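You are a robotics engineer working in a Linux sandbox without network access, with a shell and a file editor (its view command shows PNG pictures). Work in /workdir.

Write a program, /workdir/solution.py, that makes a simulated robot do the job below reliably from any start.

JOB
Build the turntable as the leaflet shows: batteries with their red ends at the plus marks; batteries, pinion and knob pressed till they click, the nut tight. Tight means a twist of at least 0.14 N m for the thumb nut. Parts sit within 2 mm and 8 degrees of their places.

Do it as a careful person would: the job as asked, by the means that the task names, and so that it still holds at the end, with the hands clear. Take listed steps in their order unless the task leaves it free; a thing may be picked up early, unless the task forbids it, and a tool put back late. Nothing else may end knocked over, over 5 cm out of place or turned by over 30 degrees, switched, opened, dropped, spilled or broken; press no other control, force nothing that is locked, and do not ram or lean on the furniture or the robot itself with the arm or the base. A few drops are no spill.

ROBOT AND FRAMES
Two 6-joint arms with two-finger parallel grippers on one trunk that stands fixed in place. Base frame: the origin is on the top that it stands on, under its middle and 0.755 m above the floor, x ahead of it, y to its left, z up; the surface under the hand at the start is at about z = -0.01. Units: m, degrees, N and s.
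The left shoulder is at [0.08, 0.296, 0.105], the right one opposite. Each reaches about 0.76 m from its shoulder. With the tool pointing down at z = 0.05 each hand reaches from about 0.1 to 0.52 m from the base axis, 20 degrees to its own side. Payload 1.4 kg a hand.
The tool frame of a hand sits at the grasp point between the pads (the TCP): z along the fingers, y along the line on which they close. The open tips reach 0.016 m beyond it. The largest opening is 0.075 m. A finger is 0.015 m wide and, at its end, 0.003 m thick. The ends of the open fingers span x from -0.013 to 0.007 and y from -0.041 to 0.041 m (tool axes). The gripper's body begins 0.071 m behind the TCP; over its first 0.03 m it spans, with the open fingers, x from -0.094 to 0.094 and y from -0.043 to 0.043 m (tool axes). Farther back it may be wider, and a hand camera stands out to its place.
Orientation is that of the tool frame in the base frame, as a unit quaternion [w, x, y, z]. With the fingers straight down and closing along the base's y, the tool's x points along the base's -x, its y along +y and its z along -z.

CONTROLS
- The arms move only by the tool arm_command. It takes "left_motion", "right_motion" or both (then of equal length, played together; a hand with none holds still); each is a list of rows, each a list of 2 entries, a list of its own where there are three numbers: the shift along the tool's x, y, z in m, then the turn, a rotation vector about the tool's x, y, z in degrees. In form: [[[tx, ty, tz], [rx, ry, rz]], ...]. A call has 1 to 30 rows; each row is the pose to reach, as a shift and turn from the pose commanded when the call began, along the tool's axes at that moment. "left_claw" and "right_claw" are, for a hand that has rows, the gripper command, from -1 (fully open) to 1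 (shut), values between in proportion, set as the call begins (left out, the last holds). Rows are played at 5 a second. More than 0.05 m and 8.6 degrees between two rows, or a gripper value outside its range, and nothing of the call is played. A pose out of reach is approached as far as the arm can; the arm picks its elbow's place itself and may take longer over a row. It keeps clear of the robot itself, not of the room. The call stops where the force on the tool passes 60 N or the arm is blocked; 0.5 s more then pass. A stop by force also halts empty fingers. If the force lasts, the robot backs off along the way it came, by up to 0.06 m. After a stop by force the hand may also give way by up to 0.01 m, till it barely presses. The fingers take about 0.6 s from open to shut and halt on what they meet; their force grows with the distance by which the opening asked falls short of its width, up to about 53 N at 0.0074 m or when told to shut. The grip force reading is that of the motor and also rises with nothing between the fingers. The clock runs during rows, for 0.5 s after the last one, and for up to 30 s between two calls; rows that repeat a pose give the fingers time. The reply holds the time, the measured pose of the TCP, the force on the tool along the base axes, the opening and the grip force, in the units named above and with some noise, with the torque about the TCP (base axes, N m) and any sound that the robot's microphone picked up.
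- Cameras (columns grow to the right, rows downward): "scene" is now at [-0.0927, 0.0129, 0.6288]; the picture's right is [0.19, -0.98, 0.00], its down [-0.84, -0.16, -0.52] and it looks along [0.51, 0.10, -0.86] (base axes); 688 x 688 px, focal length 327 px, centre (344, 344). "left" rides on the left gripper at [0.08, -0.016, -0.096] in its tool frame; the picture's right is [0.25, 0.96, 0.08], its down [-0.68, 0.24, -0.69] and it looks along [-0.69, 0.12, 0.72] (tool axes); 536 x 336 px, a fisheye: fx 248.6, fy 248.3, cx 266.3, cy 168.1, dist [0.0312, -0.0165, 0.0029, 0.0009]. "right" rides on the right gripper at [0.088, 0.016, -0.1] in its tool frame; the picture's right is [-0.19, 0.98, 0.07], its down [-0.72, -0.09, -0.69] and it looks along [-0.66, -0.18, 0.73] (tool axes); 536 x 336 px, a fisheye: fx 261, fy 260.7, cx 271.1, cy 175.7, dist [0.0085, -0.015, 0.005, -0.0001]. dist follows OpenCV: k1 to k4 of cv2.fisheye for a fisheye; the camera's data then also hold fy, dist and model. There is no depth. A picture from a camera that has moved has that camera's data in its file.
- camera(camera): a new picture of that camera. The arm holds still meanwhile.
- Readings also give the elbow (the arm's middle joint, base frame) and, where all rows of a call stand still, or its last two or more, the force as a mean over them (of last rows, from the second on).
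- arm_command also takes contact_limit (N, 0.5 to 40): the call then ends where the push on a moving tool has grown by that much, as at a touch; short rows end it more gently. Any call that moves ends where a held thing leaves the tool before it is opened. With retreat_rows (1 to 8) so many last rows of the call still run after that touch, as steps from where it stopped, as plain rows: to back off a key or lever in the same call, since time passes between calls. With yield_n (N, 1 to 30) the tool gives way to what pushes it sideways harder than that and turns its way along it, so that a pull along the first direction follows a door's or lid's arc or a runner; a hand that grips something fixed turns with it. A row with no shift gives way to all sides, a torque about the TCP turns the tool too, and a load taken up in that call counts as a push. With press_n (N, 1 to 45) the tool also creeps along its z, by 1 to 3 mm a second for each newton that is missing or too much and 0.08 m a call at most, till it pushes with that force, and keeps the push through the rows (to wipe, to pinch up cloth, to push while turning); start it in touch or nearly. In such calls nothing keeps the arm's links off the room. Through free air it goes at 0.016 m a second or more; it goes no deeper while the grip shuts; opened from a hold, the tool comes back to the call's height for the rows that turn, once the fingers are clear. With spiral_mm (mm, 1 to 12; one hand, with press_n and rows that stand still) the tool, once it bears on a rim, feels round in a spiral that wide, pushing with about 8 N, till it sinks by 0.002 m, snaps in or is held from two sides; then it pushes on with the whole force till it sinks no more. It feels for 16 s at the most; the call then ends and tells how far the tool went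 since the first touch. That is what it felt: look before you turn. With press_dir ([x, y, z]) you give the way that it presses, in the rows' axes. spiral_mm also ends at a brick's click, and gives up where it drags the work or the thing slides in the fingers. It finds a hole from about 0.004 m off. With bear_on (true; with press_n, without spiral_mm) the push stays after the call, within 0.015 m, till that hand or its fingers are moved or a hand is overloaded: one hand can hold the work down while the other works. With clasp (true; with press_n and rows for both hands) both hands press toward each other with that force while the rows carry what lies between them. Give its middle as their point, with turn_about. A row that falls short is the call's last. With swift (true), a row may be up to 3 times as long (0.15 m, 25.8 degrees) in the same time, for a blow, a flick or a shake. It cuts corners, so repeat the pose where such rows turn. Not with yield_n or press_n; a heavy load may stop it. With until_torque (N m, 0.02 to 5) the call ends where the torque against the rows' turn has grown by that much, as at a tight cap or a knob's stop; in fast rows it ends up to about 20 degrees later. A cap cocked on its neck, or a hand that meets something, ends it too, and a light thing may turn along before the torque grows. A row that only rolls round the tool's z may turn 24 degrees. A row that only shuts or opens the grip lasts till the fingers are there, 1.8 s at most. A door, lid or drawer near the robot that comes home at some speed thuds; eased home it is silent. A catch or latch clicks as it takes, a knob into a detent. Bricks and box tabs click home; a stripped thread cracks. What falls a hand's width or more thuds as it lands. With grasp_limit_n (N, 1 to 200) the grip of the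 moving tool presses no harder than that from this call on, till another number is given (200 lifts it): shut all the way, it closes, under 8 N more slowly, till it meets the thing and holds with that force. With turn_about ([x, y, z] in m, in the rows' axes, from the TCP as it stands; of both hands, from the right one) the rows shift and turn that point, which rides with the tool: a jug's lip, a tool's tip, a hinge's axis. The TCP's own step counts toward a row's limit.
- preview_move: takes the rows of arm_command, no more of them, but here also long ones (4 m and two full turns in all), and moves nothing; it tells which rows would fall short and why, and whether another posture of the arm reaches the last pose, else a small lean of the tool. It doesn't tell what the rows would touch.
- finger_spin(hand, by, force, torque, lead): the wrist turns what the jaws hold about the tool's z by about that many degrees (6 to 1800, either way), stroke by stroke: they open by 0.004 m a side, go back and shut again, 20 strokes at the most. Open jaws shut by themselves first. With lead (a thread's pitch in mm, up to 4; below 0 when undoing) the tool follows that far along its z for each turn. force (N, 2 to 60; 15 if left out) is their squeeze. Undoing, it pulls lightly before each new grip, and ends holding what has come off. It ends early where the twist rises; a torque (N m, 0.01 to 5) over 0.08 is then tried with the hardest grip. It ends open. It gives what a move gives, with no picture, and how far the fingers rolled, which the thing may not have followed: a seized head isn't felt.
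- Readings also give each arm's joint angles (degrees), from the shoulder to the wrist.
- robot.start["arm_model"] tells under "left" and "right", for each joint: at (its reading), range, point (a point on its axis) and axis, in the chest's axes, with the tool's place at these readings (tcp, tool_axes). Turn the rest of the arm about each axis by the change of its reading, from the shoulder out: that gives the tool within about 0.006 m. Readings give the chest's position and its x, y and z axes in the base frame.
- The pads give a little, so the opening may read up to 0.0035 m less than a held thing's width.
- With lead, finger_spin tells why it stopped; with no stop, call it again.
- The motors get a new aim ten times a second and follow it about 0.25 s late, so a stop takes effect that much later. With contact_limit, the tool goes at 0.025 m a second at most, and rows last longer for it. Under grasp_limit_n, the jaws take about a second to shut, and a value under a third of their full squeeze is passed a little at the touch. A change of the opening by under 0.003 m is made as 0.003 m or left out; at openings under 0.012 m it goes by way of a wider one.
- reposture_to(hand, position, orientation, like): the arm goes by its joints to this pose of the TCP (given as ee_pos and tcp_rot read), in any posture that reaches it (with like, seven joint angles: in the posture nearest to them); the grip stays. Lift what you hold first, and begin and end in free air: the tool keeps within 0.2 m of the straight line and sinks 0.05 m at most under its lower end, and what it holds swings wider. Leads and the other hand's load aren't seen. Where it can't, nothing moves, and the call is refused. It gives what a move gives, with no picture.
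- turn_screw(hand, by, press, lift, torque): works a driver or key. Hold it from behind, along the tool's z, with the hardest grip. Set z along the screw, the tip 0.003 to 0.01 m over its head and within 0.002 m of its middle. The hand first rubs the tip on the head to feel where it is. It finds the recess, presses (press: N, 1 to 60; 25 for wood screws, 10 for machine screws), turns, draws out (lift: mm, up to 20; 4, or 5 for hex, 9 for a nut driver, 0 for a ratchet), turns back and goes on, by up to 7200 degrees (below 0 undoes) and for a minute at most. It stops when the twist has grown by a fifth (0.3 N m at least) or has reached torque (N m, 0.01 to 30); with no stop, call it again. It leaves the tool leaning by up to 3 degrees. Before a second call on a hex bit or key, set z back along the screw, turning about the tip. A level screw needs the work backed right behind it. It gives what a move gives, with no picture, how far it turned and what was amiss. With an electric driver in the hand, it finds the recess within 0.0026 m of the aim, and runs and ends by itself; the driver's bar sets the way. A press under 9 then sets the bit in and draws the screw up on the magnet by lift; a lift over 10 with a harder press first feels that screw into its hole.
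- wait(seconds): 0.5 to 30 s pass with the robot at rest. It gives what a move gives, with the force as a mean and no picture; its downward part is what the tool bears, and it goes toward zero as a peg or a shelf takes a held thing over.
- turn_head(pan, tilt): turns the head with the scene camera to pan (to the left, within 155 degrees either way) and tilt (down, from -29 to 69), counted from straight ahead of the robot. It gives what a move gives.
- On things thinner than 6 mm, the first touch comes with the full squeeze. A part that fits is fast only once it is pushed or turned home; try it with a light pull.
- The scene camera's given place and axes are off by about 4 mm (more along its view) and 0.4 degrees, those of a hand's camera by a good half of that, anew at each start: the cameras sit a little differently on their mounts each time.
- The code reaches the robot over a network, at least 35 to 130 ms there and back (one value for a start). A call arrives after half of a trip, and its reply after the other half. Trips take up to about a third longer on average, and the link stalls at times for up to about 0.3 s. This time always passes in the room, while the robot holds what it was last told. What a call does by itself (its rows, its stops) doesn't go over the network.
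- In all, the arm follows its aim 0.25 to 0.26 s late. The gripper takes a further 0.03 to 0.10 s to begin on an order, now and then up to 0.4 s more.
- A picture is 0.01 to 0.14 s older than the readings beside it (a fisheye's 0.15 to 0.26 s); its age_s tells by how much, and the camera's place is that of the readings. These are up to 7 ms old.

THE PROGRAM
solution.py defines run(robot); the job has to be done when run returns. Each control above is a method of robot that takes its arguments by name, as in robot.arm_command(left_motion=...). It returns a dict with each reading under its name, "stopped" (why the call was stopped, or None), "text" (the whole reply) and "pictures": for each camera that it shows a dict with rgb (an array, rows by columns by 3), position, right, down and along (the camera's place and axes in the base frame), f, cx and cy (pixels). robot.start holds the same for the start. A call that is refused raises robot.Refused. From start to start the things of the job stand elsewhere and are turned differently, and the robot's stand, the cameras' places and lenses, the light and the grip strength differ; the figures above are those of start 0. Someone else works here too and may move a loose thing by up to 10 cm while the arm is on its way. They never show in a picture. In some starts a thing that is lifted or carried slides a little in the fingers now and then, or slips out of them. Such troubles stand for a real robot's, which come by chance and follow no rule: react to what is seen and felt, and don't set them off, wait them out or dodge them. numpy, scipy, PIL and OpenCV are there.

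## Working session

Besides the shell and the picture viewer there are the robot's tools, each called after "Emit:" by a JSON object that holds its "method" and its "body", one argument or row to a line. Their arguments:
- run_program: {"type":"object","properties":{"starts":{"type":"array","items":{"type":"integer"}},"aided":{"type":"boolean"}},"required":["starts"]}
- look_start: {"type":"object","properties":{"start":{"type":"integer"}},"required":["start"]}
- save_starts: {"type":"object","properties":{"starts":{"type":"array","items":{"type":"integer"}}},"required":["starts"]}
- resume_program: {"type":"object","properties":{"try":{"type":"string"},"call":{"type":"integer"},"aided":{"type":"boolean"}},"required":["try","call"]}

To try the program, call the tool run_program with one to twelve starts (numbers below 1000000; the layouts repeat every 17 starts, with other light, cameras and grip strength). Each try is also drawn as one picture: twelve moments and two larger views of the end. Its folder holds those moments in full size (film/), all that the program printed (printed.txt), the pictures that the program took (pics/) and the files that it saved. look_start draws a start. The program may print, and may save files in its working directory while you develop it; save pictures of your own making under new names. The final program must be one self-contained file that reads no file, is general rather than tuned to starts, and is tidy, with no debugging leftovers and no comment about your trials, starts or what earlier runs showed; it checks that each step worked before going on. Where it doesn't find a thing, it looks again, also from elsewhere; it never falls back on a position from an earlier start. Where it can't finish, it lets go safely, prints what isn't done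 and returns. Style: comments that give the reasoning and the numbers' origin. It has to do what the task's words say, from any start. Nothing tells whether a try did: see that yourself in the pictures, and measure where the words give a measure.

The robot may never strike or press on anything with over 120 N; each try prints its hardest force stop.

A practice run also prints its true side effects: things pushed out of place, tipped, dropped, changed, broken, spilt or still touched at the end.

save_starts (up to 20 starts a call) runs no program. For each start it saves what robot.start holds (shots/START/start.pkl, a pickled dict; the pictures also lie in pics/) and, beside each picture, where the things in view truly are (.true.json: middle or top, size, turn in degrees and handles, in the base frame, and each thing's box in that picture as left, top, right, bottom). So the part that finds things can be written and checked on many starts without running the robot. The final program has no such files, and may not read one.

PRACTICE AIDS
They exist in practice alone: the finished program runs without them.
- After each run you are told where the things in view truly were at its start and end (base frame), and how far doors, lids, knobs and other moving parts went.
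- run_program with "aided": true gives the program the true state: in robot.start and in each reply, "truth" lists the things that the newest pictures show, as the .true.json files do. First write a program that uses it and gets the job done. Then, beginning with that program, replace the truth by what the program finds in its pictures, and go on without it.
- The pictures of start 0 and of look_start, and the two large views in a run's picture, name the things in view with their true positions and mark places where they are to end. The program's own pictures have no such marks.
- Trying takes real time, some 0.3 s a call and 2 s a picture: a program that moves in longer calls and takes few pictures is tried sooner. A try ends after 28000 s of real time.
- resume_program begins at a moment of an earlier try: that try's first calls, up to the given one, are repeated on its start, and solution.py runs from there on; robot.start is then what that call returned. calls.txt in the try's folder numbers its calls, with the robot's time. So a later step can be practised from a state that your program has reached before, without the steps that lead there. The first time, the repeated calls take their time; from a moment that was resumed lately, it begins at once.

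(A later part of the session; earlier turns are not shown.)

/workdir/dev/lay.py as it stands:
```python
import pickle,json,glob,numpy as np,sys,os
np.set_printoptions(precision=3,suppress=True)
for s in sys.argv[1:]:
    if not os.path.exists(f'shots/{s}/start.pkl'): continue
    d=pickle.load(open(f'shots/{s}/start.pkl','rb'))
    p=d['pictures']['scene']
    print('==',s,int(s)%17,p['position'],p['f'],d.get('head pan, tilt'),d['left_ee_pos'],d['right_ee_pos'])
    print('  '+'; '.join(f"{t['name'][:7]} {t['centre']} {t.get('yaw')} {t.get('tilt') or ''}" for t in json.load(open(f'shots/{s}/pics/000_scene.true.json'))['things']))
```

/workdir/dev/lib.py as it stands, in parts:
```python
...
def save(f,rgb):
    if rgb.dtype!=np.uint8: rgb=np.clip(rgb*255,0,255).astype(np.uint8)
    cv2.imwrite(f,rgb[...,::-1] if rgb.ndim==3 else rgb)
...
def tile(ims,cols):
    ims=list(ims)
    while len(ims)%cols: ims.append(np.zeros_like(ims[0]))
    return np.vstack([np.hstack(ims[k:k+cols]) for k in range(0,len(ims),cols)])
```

View /workdir/start0/pics/000_scene.png

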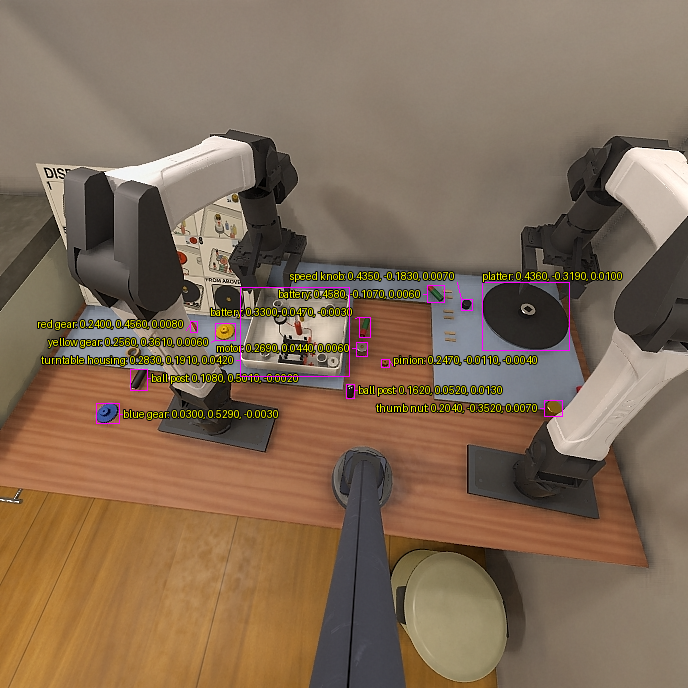

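View /workdir/start0/pics/000_left.png

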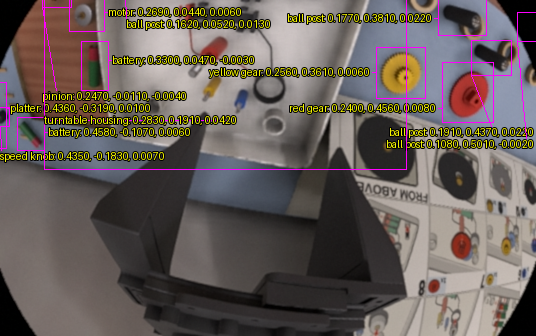

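```bash
cd /workdir && python dev/lay.py 0 1 3 4 5 6 7 9 11 12 13 14 15; python -c "
import json
print(json.load(open('shots/1/pics/000_scene.true.json')))"; ls shots/1/pics pics
```

```text
== 0 0 [-0.093  0.013  0.629] 326.8 [10.8, 58.9] [0.2978, 0.2435, 0.1243] [0.3985, -0.2967, 0.1271]
  motor [0.269, 0.044, 0.006] 108.0 ; blue ge [0.03, 0.529, -0.003] -86.0 ; yellow  [0.256, 0.361, 0.006] 21.0 ; red gea [0.24, 0.456, 0.008] -11.0 ; ball po [0.162, 0.052, 0.013] 113.0 ; ball po [0.177, 0.381, 0.022] 61.0 ; ball po [0.191, 0.437, 0.022] 87.0 ; ball po [0.108, 0.501, -0.002] -89.0 90; platter [0.436, -0.319, 0.01] 137.0 ; pinion [0.247, -0.011, -0.004] -47.0 ; battery [0.458, -0.107, 0.006] 42.0 ; battery [0.237, -0.413, 0.006] -1.0 ; battery [0.33, 0.047, -0.003] 174.0 ; thumb n [0.204, -0.352, 0.007] -64.0 ; speed k [0.435, -0.183, 0.007] -17.0 ; turntab [0.283, 0.191, 0.042] -85.0 
== 1 1 [-0.052  0.693  1.013] 720.9 None [0.304, 0.2973, 0.1311] [0.3967, -0.2969, 0.1215]
  motor [0.222, -0.169, 0.017] -23.0 ; blue ge [0.302, 0.289, 0.008] 42.0 ; yellow  [0.295, 0.52, 0.008] 59.0 ; red gea [0.312, 0.416, 0.01] 83.0 ; ball po [0.241, 0.299, 0.024] -21.0 ; ball po [0.234, 0.343, 0.024] 42.0 ; ball po [0.211, 0.423, 0.024] -79.0 ; ball po [0.16, 0.507, 0.015] 77.0 ; platter [0.431, -0.347, 0.012] 42.0 ; pinion [0.35, -0.031, -0.002] 134.0 ; battery [0.303, -0.424, 0.008] 150.0 ; battery [0.207, -0.356, 0.008] -78.0 ; battery [0.377, -0.17, 0.008] -55.0 ; thumb n [0.284, -0.314, 0.009] 37.0 ; speed k [0.247, -0.445, 0.009] -131.0 ; turntab [0.33, 0.136, 0.044] -90.0 
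== 3 3 [-0.285  0.988  1.189] 914.9 None [0.3042, 0.2969, 0.1304] [0.3867, -0.2212, 0.1216]
  motor [0.158, -0.159, 0.006] 79.0 ; blue ge [0.303, 0.336, 0.006] -69.0 ; yellow  [0.29, 0.549, 0.006] -67.0 ; red gea [0.298, 0.402, 0.008] 101.0 ; ball po [0.243, 0.348, 0.022] 74.0 ; ball po [0.22, 0.294, 0.022] -37.0 ; ball po [0.242, 0.428, 0.022] 138.0 ; ball po [0.198, 0.448, 0.022] -27.0 ; platter [0.43, -0.371, 0.01] -149.0 ; pinion [0.196, -0.208, 0.005] 2.0 ; battery [0.188, -0.03, -0.003] 109.0 ; battery [0.378, -0.096, -0.003] 170.0 ; battery [0.372, -0.033, -0.003] -7.0 ; thumb n [0.241, -0.414, 0.007] -168.0 ; speed k [0.426, -0.205, 0.007] -69.0 ; turntab [0.313, 0.152, 0.042] -91.0 
== 4 4 [-0.315  1.042  0.516] 619.5 None [0.165, 0.5398, 0.1353] [0.3035, -0.297, 0.1251]
  motor [0.298, 0.048, 0.008] -165.0 ; blue ge [0.224, 0.656, 0.008] 106.0 ; yellow  [0.284, 0.378, 0.008] 151.0 ; red gea [0.289, 0.438, 0.01] -70.0 ; ball po [0.209, 0.39, 0.024] -82.0 ; ball po [0.186, 0.419, 0.024] 13.0 ; ball po [0.206, 0.443, 0.024] 46.0 ; ball po [0.201, 0.62, 0.024] -111.0 ; platter [0.395, -0.33, 0.012] -42.0 ; pinion [0.139, -0.206, -0.002] -98.0 ; battery [0.26, -0.378, 0.009] 140.0 ; battery [0.472, -0.108, 0.009] -10.0 ; battery [0.376, -0.068, 0.0] -127.0 ; thumb n [0.161, -0.356, 0.005] 166.0 26; speed k [0.381, -0.01, 0.0] 85.0 ; turntab [0.425, 0.511, 0.134] -90.0 
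== 5 5 [-0.277  0.672  1.374] 876.7 None [0.3011, 0.2969, 0.1436] [0.3035, -0.2968, 0.1259]
  motor [0.234, -0.182, 0.019] 41.0 ; blue ge [0.269, 0.332, 0.01] 159.0 ; yellow  [0.271, 0.554, 0.01] -147.0 ; red gea [0.296, 0.383, 0.011] -20.0 ; ball po [0.206, 0.323, 0.025] 130.0 ; ball po [0.226, 0.352, 0.025] -165.0 ; ball po [0.259, 0.44, 0.025] 140.0 ; ball po [0.328, 0.48, 0.025] 90.0 ; platter [0.41, -0.394, 0.014] 140.0 ; pinion [0.252, -0.007, 0.0] -14.0 ; battery [0.368, -0.1, 0.001] 60.0 ; battery [0.328, -0.006, 0.001] -29.0 ; battery [0.395, -0.037, 0.001] 131.0 ; thumb n [0.178, -0.287, 0.01] -8.0 ; speed k [0.161, -0.367, 0.011] 166.0 ; turntab [0.307, 0.143, 0.045] -94.0 
== 6 6 [-0.256  1.29   0.883] 945.1 None [0.3886, 0.2203, 0.1158] [0.396, -0.2967, 0.1214]
  blue ge [0.259, 0.613, 0.007] 42.0 ; yellow  [0.293, 0.357, 0.007] -92.0 ; red gea [0.279, 0.456, 0.009] 46.0 ; ball po [0.191, 0.237, 0.023] 133.0 ; ball po [0.188, 0.439, 0.023] -144.0 ; ball po [0.189, 0.394, 0.023] -131.0 ; ball po [0.186, 0.559, 0.023] 111.0 ; platter [0.448, -0.3, 0.011] 122.0 ; pinion [0.16, -0.129, -0.003] 19.0 ; battery [0.395, -0.056, -0.002] 148.0 ; battery [0.194, -0.298, 0.006] 172.0 21; battery [0.51, 0.019, 0.007] 11.0 ; thumb n [0.279, -0.349, 0.007] 161.0 ; speed k [0.473, -0.023, 0.008] 135.0 ; blue ba [0.363, 0.152, 0.0] -89.0 ; turntab [0.312, 0.193, 0.043] -89.0 
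== 7 7 [-0.287  1.005  0.564] 725.8 None [0.1858, 0.5388, 0.1402] [0.398, -0.2961, 0.1209]
  motor [0.215, -0.216, 0.018] 179.0 ; blue ge [0.228, 0.357, 0.009] -160.0 ; yellow  [0.181, 0.617, 0.009] -111.0 ; red gea [0.218, 0.444, 0.01] 118.0 ; ball po [0.17, 0.446, 0.025] -171.0 ; ball po [0.149, 0.238, 0.025] 152.0 ; ball po [0.172, 0.485, 0.025] -135.0 ; ball po [0.121, 0.629, 0.025] -87.0 ; platter [0.413, -0.301, 0.013] 82.0 ; pinion [0.267, -0.24, 0.008] -110.0 ; battery [0.495, -0.018, 0.009] 96.0 ; battery [0.205, -0.27, 0.009] -140.0 ; battery [0.449, -0.143, 0.009] 174.0 ; thumb n [0.372, 0.066, 0.0] -132.0 ; speed k [0.212, -0.317, 0.01] -34.0 ; turntab [0.358, 0.538, 0.134] -84.0 
== 9 9 [-0.489  0.714  0.76 ] 636.3 None [0.1609, 0.5372, 0.1191] [0.3961, -0.2969, 0.122]
  motor [0.332, 0.054, 0.01] -10.0 ; blue ge [0.172, 0.65, 0.01] 82.0 ; yellow  [0.253, 0.368, 0.01] -70.0 ; red gea [0.246, 0.456, 0.011] 31.0 ; ball po [0.182, 0.372, 0.025] 116.0 ; ball po [0.176, 0.437, 0.025] 128.0 ; ball po [0.162, 0.481, 0.025] 65.0 ; ball po [0.183, 0.603, 0.025] -11.0 ; platter [0.43, -0.292, 0.014] 24.0 ; pinion [0.324, -0.13, 0.009] -8.0 ; battery [0.487, 0.024, 0.01] 4.0 ; battery [0.397, -0.064, 0.007] -86.0 15; battery [0.357, -0.018, 0.001] -98.0 ; thumb n [0.231, -0.346, 0.01] 97.0 ; speed k [0.236, -0.252, 0.011] -7.0 ; turntab [0.383, 0.549, 0.135] -84.0 
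== 11 11 [-0.374  1.18   0.93 ] 929.4 None [0.3057, 0.2965, 0.1231] [0.3037, -0.2961, 0.1255]
  motor [0.18, -0.161, 0.02] -18.0 ; blue ge [0.262, 0.625, 0.011] -67.0 ; yellow  [0.268, 0.348, 0.011] 95.0 ; red gea [0.265, 0.42, 0.013] -42.0 ; ball po [0.225, 0.36, 0.027] -55.0 ; ball po [0.165, 0.234, 0.018] 6.0 ; ball po [0.204, 0.435, 0.027] -119.0 ; ball po [0.128, 0.497, 0.018] -37.0 ; platter [0.421, -0.343, 0.015] 143.0 ; pinion [0.248, 0.02, 0.001] 7.0 ; battery [0.353, -0.021, 0.002] -10.0 ; battery [0.478, -0.056, 0.011] -147.0 ; battery [0.42, -0.04, 0.011] -111.0 ; thumb n [0.189, -0.283, 0.012] 87.0 ; speed k [0.164, -0.339, 0.012] -121.0 ; turntab [0.298, 0.167, 0.047] -92.0 
== 12 12 [-0.636  1.203  0.621] 889.5 None [0.0855, 0.5548, 0.1386] [0.3034, -0.2974, 0.1255]
  motor [0.232, 0.018, 0.008] -53.0 ; blue ge [0.25, 0.589, 0.008] 155.0 ; yellow  [0.21, 0.385, 0.008] -78.0 ; red gea [0.248, 0.45, 0.01] -14.0 ; ball po [0.229, 0.511, 0.024] 20.0 ; ball po [0.173, 0.447, 0.024] 170.0 ; ball po [0.175, 0.542, 0.024] 88.0 ; platter [0.334, -0.337, 0.012] -12.0 ; pinion [0.153, -0.024, -0.002] 144.0 ; battery [0.438, -0.131, 0.008] 113.0 ; battery [0.297, -0.059, -0.001] 17.0 ; battery [0.4, -0.035, 0.008] 85.0 ; thumb n [0.119, -0.354, 0.008] 0.0 ; speed k [0.161, -0.237, 0.009] 60.0 ; turntab [0.406, 0.506, 0.133] -93.0 ; pair of [0.098, 0.955, 0.19] None 
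== 13 13 [-0.207  1.389  0.551] 945.1 None [0.3866, 0.2213, 0.134] [0.3864, -0.2218, 0.122]
  motor [0.344, -0.035, 0.01] -77.0 ; blue ge [0.128, 0.507, 0.001] -66.0 ; yellow  [0.205, 0.004, 0.001] 178.0 ; red gea [0.345, 0.389, 0.011] 173.0 ; ball po [0.244, 0.319, 0.025] -162.0 ; ball po [0.265, 0.433, 0.025] -9.0 ; ball po [0.226, 0.477, 0.001] -97.0 90; ball po [0.222, 0.509, 0.016] 165.0 ; platter [0.369, -0.355, 0.014] 26.0 ; pinion [0.384, -0.019, 0.0] -105.0 ; battery [0.52, -0.041, 0.01] -46.0 ; battery [0.383, -0.105, 0.001] -101.0 ; battery [0.437, -0.096, 0.009] 4.0 21; thumb n [0.272, -0.438, 0.01] -63.0 ; speed k [0.148, -0.321, 0.004] 88.0 90; turntab [0.341, 0.149, 0.045] -96.0 
== 14 14 [-0.08   1.008  0.754] 700.4 None [0.3866, 0.2227, 0.136] [0.3037, -0.2969, 0.126]
  motor [0.153, -0.14, 0.018] 164.0 ; blue ge [0.307, 0.362, 0.009] 53.0 ; yellow  [0.286, 0.58, 0.009] 109.0 ; red gea [0.303, 0.449, 0.01] 132.0 ; ball po [0.224, 0.37, 0.025] 99.0 ; ball po [0.251, 0.431, 0.025] 46.0 ; ball po [0.219, 0.465, 0.025] 19.0 ; ball po [0.138, 0.56, 0.016] 92.0 ; platter [0.377, -0.33, 0.013] -20.0 ; pinion [0.28, -0.067, -0.001] 178.0 ; battery [0.477, 0.066, 0.009] 91.0 ; battery [0.364, -0.066, 0.0] -42.0 ; battery [0.378, 0.02, 0.0] 170.0 ; thumb n [0.2, -0.378, 0.009] -56.0 ; speed k [0.159, -0.264, 0.01] -146.0 ; blue ba [0.348, 0.154, 0.002] -94.0 
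== 15 15 [-0.477  0.898  0.543] 615.3 None [0.161, 0.537, 0.1266] [0.3969, -0.2962, 0.1215]
  motor [0.298, 0.035, 0.01] 68.0 ; blue ge [0.072, 0.583, 0.001] -70.0 ; yellow  [0.236, 0.394, 0.01] 74.0 ; red gea [0.243, 0.458, 0.012] 129.0 ; ball po [0.182, 0.376, 0.026] 33.0 ; ball po [0.16, 0.412, 0.026] 126.0 ; ball po [0.149, 0.451, 0.026] 88.0 ; ball po [0.221, 0.578, 0.026] 123.0 ; platter [0.421, -0.283, 0.014] 73.0 ; pinion [0.188, -0.034, 0.0] -94.0 ; battery [0.459, 0.073, 0.01] -25.0 ; battery [0.162, 0.053, 0.001] -78.0 ; battery [0.378, 0.009, 0.001] -6.0 ; thumb n [0.22, -0.346, 0.011] -86.0 ; speed k [0.251, 0.029, 0.002] 50.0 ; turntab [0.384, 0.547, 0.136] -86.0 
{'time_s': 0.0, 'things': [{'name': 'motor', 'centre': [0.222, -0.169, 0.017], 'size': [0.024, 0.024, 0.032], 'yaw': -23.0, 'tilt': 0, 'foot_top_z': [0.001, 0.033], 'box': [440, 223, 454, 240]}, {'name': 'blue gear', 'centre': [0.302, 0.289, 0.008], 'size': [0.039, 0.039, 0.014], 'yaw': 42.0, 'tilt': 0, 'foot_top_z': [0.001, 0.015], 'box': [262, 394, 289, 419]}, {'name': 'yellow gear', 'centre': [0.295, 0.52, 0.008], 'size': [0.041, 0.041, 0.014], 'yaw': 59.0, 'tilt': 0, 'foot_top_z': [0.001, 0.015], 'box': [176, 518, 207, 549]}, {'name': 'red gear', 'centre': [0.312, 0.416, 0.01], 'size': [0.055, 0.055, 0.018], 'yaw': 83.0, 'tilt': 0, 'foot_top_z': [0.001, 0.019], 'box': [204, 450, 243, 487]}, {'name': 'ball post', 'centre': [0.241, 0.299, 0.024], 'size': [0.016, 0.016, 0.046], 'yaw': -21.0, 'tilt': 0, 'foot_top_z': [0.001, 0.047], 'box': [299, 413, 310, 432]}, {'name': 'ball post', 'centre': [0.234, 0.343, 0.024], 'size': [0.016, 0.016, 0.046], 'yaw': 42.0, 'tilt': 0, 'foot_top_z': [0.001, 0.047], 'box': [287, 438, 300, 459]}, {'name': 'ball post', 'centre': [0.211, 0.423, 0.024], 'size': [0.016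, 0.016, 0.046], 'yaw': -79.0, 'tilt': 0, 'foot_top_z': [0.001, 0.047], 'box': [271, 490, 284, 510]}, {'name': 'ball post', 'centre': [0.16, 0.507, 0.015], 'size': [0.016, 0.016, 0.046], 'yaw': 77.0, 'tilt': 0, 'foot_top_z': [-0.008, 0.038], 'box': [269, 562, 282, 581]}, {'name': 'platter', 'centre': [0.431, -0.347, 0.012], 'size': [0.196, 0.196, 0.022], 'yaw': 42.0, 'tilt': 0, 'foot_top_z': [0.001, 0.023], 'box': [343, 106, 439, 173]}, {'name': 'pinion', 'centre': [0.35, -0.031, -0.002], 'size': [0.013, 0.013, 0.012], 'yaw': 134.0, 'tilt': 0, 'foot_top_z': [-0.008, 0.004]}, {'name': 'battery', 'centre': [0.303, -0.424, 0.008], 'size': [0.05, 0.014, 0.014], 'yaw': 150.0, 'tilt': 0, 'foot_top_z': [0.001, 0.015], 'box': [455, 125, 474, 145]}, {'name': 'battery', 'centre': [0.207, -0.356, 0.008], 'size': [0.05, 0.014, 0.014], 'yaw': -78.0, 'tilt': 0, 'foot_top_z': [0.001, 0.015], 'box': [489, 162, 501, 184]}, {'name': 'battery', 'centre': [0.377, -0.17, 0.008], 'size': [0.05, 0.014, 0.014], 'yaw': -55.0, 'tilt': 0, 'foot_top_z': [0.001, 0.015], 'box': [368, 190, 378, 214]}, {'name': 'thumb nut', 'centre': [0.284, -0.314, 0.009], 'size': [0.028, 0.028, 0.015], 'yaw': 37.0, 'tilt': 0, 'foot_top_z': [0.001, 0.016], 'box': [442, 164, 457, 179]}, {'name': 'speed knob', 'centre': [0.247, -0.445, 0.009], 'size': [0.02, 0.02, 0.016], 'yaw': -131.0, 'tilt': 0, 'foot_top_z': [0.001, 0.017], 'box': [488, 132, 500, 144]}, {'name': 'turntable housing', 'centre': [0.33, 0.136, 0.044], 'size': [0.21, 0.2, 0.086], 'yaw': -90.0, 'tilt': 0, 'foot_top_z': [0.001, 0.087], 'box': [254, 290, 390, 399]}]}
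pics:

shots/1/pics:
000_left.json
000_left.png
000_left.true.json
000_right.json
000_right.png
000_right.true.json
000_scene.json
000_scene.png
000_scene.true.json
```

```bash
cd /workdir && python - <<'E'
import json,glob,numpy as np
for f in sorted(glob.glob('shots/*/')):
    T={}
    for g in glob.glob(f+'pics/*.true.json'):
        for t in json.load(open(g))['things']: T[t['name']]=t
    if 'turntable housing' not in T: continue
    h=T['turntable housing'];a=np.radians(h['yaw']+90);R=np.array([[np.cos(a),np.sin(a)],[-np.sin(a),np.cos(a)]])
    print(f,h['yaw'],[(n[:14],(R@(np.array(t['centre'])-h['centre'])[:2]).round(3).tolist(),t.get('yaw'),t.get('size')) for n,t in T.items() if 'leaf' in n or 'backd' in n])
E
head -c 1500 runs/006_start3/calls.txt; grep step runs/006_start3/log.txt | cut -c1-120 | head -42
```

```text
shots/0/ -85.0 []
shots/1/ -90.0 []
shots/1001/ -86.0 [('turntable leaf', [0.125, 0.319], -86.0, [0.42, 0.193, 0.265])]
shots/11/ -92.0 []
shots/13/ -96.0 []
shots/18/ -90.0 []
shots/20/ -91.0 []
shots/3/ -91.0 []
shots/34/ -85.0 []
shots/47/ -96.0 []
shots/5/ -94.0 []
shots/6/ -89.0 [('blue backdrop ', [0.05, -0.042], -89.0, [1.15, 0.35, 0.019])]
1 2.6 s arm_command
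2 3.6 s arm_command
3 3.8 s camera
4 5.0 s arm_command
5 5.1 s camera
6 6.4 s arm_command
7 6.5 s camera
8 7.8 s arm_command
9 7.9 s camera
10 9.2 s arm_command
11 9.3 s camera
12 10.6 s arm_command
13 10.7 s camera
14 12.2 s arm_command
15 12.3 s camera
16 13.3 s arm_command
17 13.5 s camera
18 14.7 s arm_command
19 14.8 s camera
20 16.1 s arm_command
21 16.2 s camera
22 17.4 s arm_command
23 17.6 s camera
24 18.6 s arm_command
25 18.7 s camera
26 19.8 s arm_command
27 20.0 s camera
28 21.4 s arm_command
29 21.5 s camera
30 22.4 s arm_command
31 23.2 s arm_command
32 24.0 s arm_command
33 25.0 s arm_command
34 25.8 s arm_command
35 26.7 s arm_command
36 27.5 s arm_command
37 28.4 s arm_command
38 29.2 s arm_command
39 30.0 s arm_command
40 30.9 s arm_command
41 31.7 s arm_command
42 32.6 s arm_command
43 33.5 s arm_command
44 34.4 s arm_command
45 35.2 s arm_command
46 36.1 s arm_command
47 36.9 s arm_command
48 37.7 s arm_command
49 38.6 s arm_command
50 39.4 s arm_command
51 40.3 s arm_command
52 41.1 s arm_command
53 41.9 s arm_command
54 42.8 s arm_command
55 43.6 s arm_command
56 44.5 s arm_command
57 45.3 s arm_command
58 46.1 s arm_command
59 47.0 s arm_command
60 47.8 s arm_command
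61 48.7 s arm_command
62 49.5 s arm_command
63 50.4 s arm_command
64 51.2 s arm_command
65 52.1 s arm_command
66 52.9 s arm_command
67 53.8 s arm_command
68 54.6 s arm_command
69 55.4 s arm_command
70 56.2 s arm_command
71 57.1 s arm_command
72 57.9 s arm_command
73 58.step 0 1 [ 0.8  0.5 -0.2] [-0.2, -1.0, 0.8] [44.5, 19.0, 0.0, 78.8, 82.1, 89.8, 44.6] 22.4
step 0 2 [ 1.   0.8 -0.2] [0.5, 0.0, 0.3] [44.5, 19.0, 0.0, 78.8, 82.1, 89.8, 44.5] 23.2
step 0 3 [ 1.6  1.3 -0.4] [-1.2, 0.6, -1.0] [44.3, 19.1, 0.0, 78.8, 82.1, 89.8, 44.4] 24.0
step 0 4 [ 2.6  1.2 -0.8] [0.6, -0.2, -0.1] [44.2, 19.3, 0.0, 78.6, 82.1, 89.8, 44.3] 25.0
step 0 5 [ 3.6  1.7 -0.6] [-1.7, -0.3, -0.6] [44.1, 19.3, 0.0, 78.5, 82.1, 89.8, 44.2] 25.8
step 0 4 [ 3.1  1.3 -0.5] [-1.4, 0.7, -1.0] [44.2, 19.3, 0.0, 78.5, 82.1, 89.8, 44.2] 26.7
step 0 3 [ 3.   0.5 -0.3] [1.3, -1.1, 2.2] [44.3, 19.3, 0.0, 78.5, 82.0, 89.8, 44.2] 27.5
step 0 2 [ 2.4  1.3 -1.3] [1.5, -0.5, 0.3] [44.3, 19.3, 0.0, 78.8, 82.0, 89.8, 44.2] 28.4
step 0 1 [ 2.4  1.3 -1.3] [0.1, -1.6, -0.1] [44.3, 19.3, 0.0, 78.8, 82.0, 89.8, 44.2] 29.2
step 0 0 [ 1.3  1.4 -2.2] [1.0, -0.6, 0.8] [44.4, 19.2, 0.0, 79.1, 81.9, 89.8, 44.3] 30.0
step 0 -1 [-0.1  1.9 -1.9] [-0.6, 0.7, 0.5] [44.5, 18.9, 0.0, 79.4, 81.9, 89.8, 44.4] 30.9
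step 0 -2 [-1.   1.6 -1.9] [1.1, -1.2, 0.5] [44.6, 18.9, 0.0, 79.5, 81.9, 89.8, 44.5] 31.7
step 0 -3 [-2.2  2.  -1.9] [2.1, -0.8, 1.2] [44.7, 18.6, 0.0, 79.9, 81.8, 89.8, 44.6] 32.6
step 0 0 [-1.1  2.4 -1.6] [-2.4, 1.5, -1.2] [44.5, 18.6, 0.0, 79.7, 81.8, 89.8, 44.5] 33.5
step 0 0 [-0.3  1.8 -0.6] [-1.1, 0.5, -0.7] [44.5, 18.6, 0.0, 79.5, 81.8, 89.8, 44.5] 34.4
step 0 5 [ 4.1  1.4 -0.4] [-1.3, 0.5, -0.8] [44.1, 19.2, 0.0, 78.6, 81.9, 89.8, 44.1] 35.2
step 0 5 [ 4.1  1.2 -0.4] [-1.8, 1.5, -1.4] [44.1, 19.3, 0.0, 78.6, 81.9, 89.8, 44.1] 36.1
step 0 0 [ 2.2  0.7 -0.9] [0.2, -0.1, -0.2] [44.4, 19.2, 0.0, 78.8, 82.0, 89.9, 44.3] 36.9
step 0 -5 [-3.9  1.5 -1.7] [3.5, -2.8, 1.9] [45.0, 18.5, 0.0, 80.0, 81.9, 89.9, 44.8] 37.7
step 0 0 [-0.8  1.1 -0.5] [-3.6, 3.2, -2.2] [44.7, 18.8, 0.0, 79.2, 82.1, 89.9, 44.6] 38.6
step 1 1 [0.7 0.3 0.5] [-0.5, -0.6, -0.9] [44.5, 18.8, 0.0, 79.2, 82.0, 89.9, 44.5] 39.4
step 1 2 [0.7 0.3 0.4] [-0.7, -0.6, -0.9] [44.6, 18.8, 0.0, 79.2, 82.0, 89.9, 44.5] 40.3
step 1 3 [1.7 1.4 0.3] [0.3, -1.2, 0.6] [44.4, 18.8, 0.0, 79.2, 82.0, 89.9, 44.3] 41.1
step 1 4 [ 1.1  2.6 -0.9] [0.7, -1.5, 1.6] [44.3, 18.7, 0.0, 79.6, 82.0, 89.9, 44.2] 41.9
step 1 5 [ 1.9  3.4 -0.9] [0.5, -0.7, 0.3] [44.1, 18.7, 0.0, 79.6, 82.0, 89.9, 44.0] 42.8
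step 1 4 [ 1.7  3.1 -0.9] [1.3, -0.1, 0.6] [44.1, 18.7, 0.0, 79.6, 82.0, 89.9, 44.1] 43.6
step 1 3 [ 0.7  2.3 -0.7] [-2.7, 2.7, -2.6] [44.3, 18.7, 0.0, 79.6, 82.0, 89.9, 44.1] 44.5
step 1 2 [ 1.4  2.7 -0.9] [0.0, 0.0, -0.2] [44.2, 18.7, 0.0, 79.6, 82.0, 89.9, 44.1] 45.3
step 1 1 [ 1.   2.2 -0.7] [-0.1, 1.5, -1.4] [44.3, 18.7, 0.0, 79.5, 82.0, 89.9, 44.2] 46.1
step 1 0 [1.  0.8 0.3] [-0.8, 1.7, -0.3] [44.5, 18.8, 0.0, 79.1, 82.1, 89.9, 44.3] 47.0
step 1 -1 [1.3 0.3 0. ] [-0.1, 0.3, -0.2] [44.5, 18.9, 0.0, 79.1, 82.0, 89.9, 44.4] 47.8
step 1 -2 [ 0.6 -0.1  0.8] [0.0, 1.4, -0.7] [44.6, 18.9, 0.0, 79.0, 82.1, 89.9, 44.4] 48.7
step 1 -3 [ 1.  -1.5  0.2] [-0.7, 0.4, -0.7] [44.7, 19.2, 0.0, 78.7, 82.1, 89.9, 44.5] 49.5
step 1 0 [ 1.5 -0.9  0.2] [1.2, -1.1, 0.7] [44.6, 19.1, 0.0, 78.8, 82.1, 89.9, 44.5] 50.4
step 1 0 [ 1.6 -0.9  0.1] [-0.1, 0.2, 0.1] [44.6, 19.1, 0.0, 78.8, 82.1, 89.9, 44.5] 51.2
step 1 5 [ 0.9  4.3 -1.4] [1.7, -2.0, 1.9] [44.1, 18.5, 0.0, 79.9, 82.0, 89.9, 44.0] 52.1
step 1 5 [ 0.8  4.3 -1.5] [1.0, -1.7, 1.7] [44.1, 18.6, 0.0, 79.9, 82.0, 89.9, 44.0] 52.9
step 1 0 [ 0.1  1.8 -0.3] [-2.9, 4.4, -2.8] [44.4, 18.7, 0.0, 79.4, 82.1, 89.9, 44.3] 53.8
step 1 -5 [ 1.1 -3.5 -0.4] [-2.5, 3.4, -1.4] [45.0, 19.5, 0.0, 78.4, 82.1, 89.9, 44.7] 54.6
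step 1 0 [ 0.9 -0.9 -2.2] [1.1, -2.0, 1.9] [44.7, 19.3, 0.0, 79.1, 82.0, 89.9, 44.6] 55.4
step 2 1 [-0.2  0.1 -0.1] [0.2, 0.2, 0.4] [44.7, 19.3, 0.0, 79.1, 82.0, 89.9, 44.6] 56.2
step 2 2 [-0.7  0.2  0.5] [-2.8, 3.4, -2.9] [44.7, 19.4, 0.0, 79.0, 82.2, 89.9, 44.6] 57.1
```

```bash
cd /workdir/dev && python - <<'E'
from lib import *
S=pickle.load(open('../runs/006_start3/shots.pkl','rb'))
h=[s for s in S if s['tag']=='hull']
save('/tmp/a.png',tile([cv2.resize(np.ascontiguousarray(s['rgb'][::-1,::-1][:,100:436]),None,fx=1.4,fy=1.4) for s in h[1::2]+[h[6],h[8]]],3))
print(S[0]['read']['text'])
print({k:v for k,v in S[0].items() if k not in('rgb','truth','read')})
E
```

```text
t: 3.6
left_ee_pos: [0.2688, 0.049, 0.1401]
left_tcp_rot: [-0.002, 0.003, 1.0, -0.004]
left_wrist_force: [-1.5, 1.3, -1.6]
left_mean force: [-1.41, 2.01, -1.04]
left_moment: [-0.03, 0.01, 0.0]
left_gripper_width: 0.075
left_gripper_force: 0.0
left_joint angles: [44.6, 18.7, 0.0, 79.3, 81.8, 89.6, 44.3]
left_elbow: [0.1341, 0.2272, 0.355]
right_ee_pos: [0.3868, -0.2214, 0.1215]
right_tcp_rot: [-0.013, 0.0, 1.0, 0.001]
right_wrist_force: [-0.1, -0.1, 0.1]
right_mean force: [0.25, 0.07, -0.07]
right_moment: [0.01, 0.0, -0.02]
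right_gripper_width: 0.075
right_gripper_force: 0.0
right_joint angles: [11.8, 25.5, 0.0, 74.4, 81.6, 89.6, 11.8]
right_elbow: [0.1909, -0.2731, 0.3431]
left joints allow a turn about the tool's z of: [170.0, -70.0]
chest position: [-0.0001, -0.0001, 0.105]
chest axes: [[1.0, 0.0, 0.0], [0.0, 1.0, 0.0], [0.0, 0.0, 1.0]]
{'position': array([0.19, 0.03, 0.24]), 'right': array([-0.11,  0.99,  0.03]), 'down': array([0.72, 0.06, 0.69]), 'along': array([ 0.69,  0.1 , -0.72]), 'f': 254.2, 'cx': 257.6, 'cy': 169.9, 'fy': 253.9, 'dist': array([ 0.04, -0.02,  0.01, -0.  ]), 'model': 'fisheye', 'age_s': 0.174, 'cam': 'left', 'tag': 'finger'}
```

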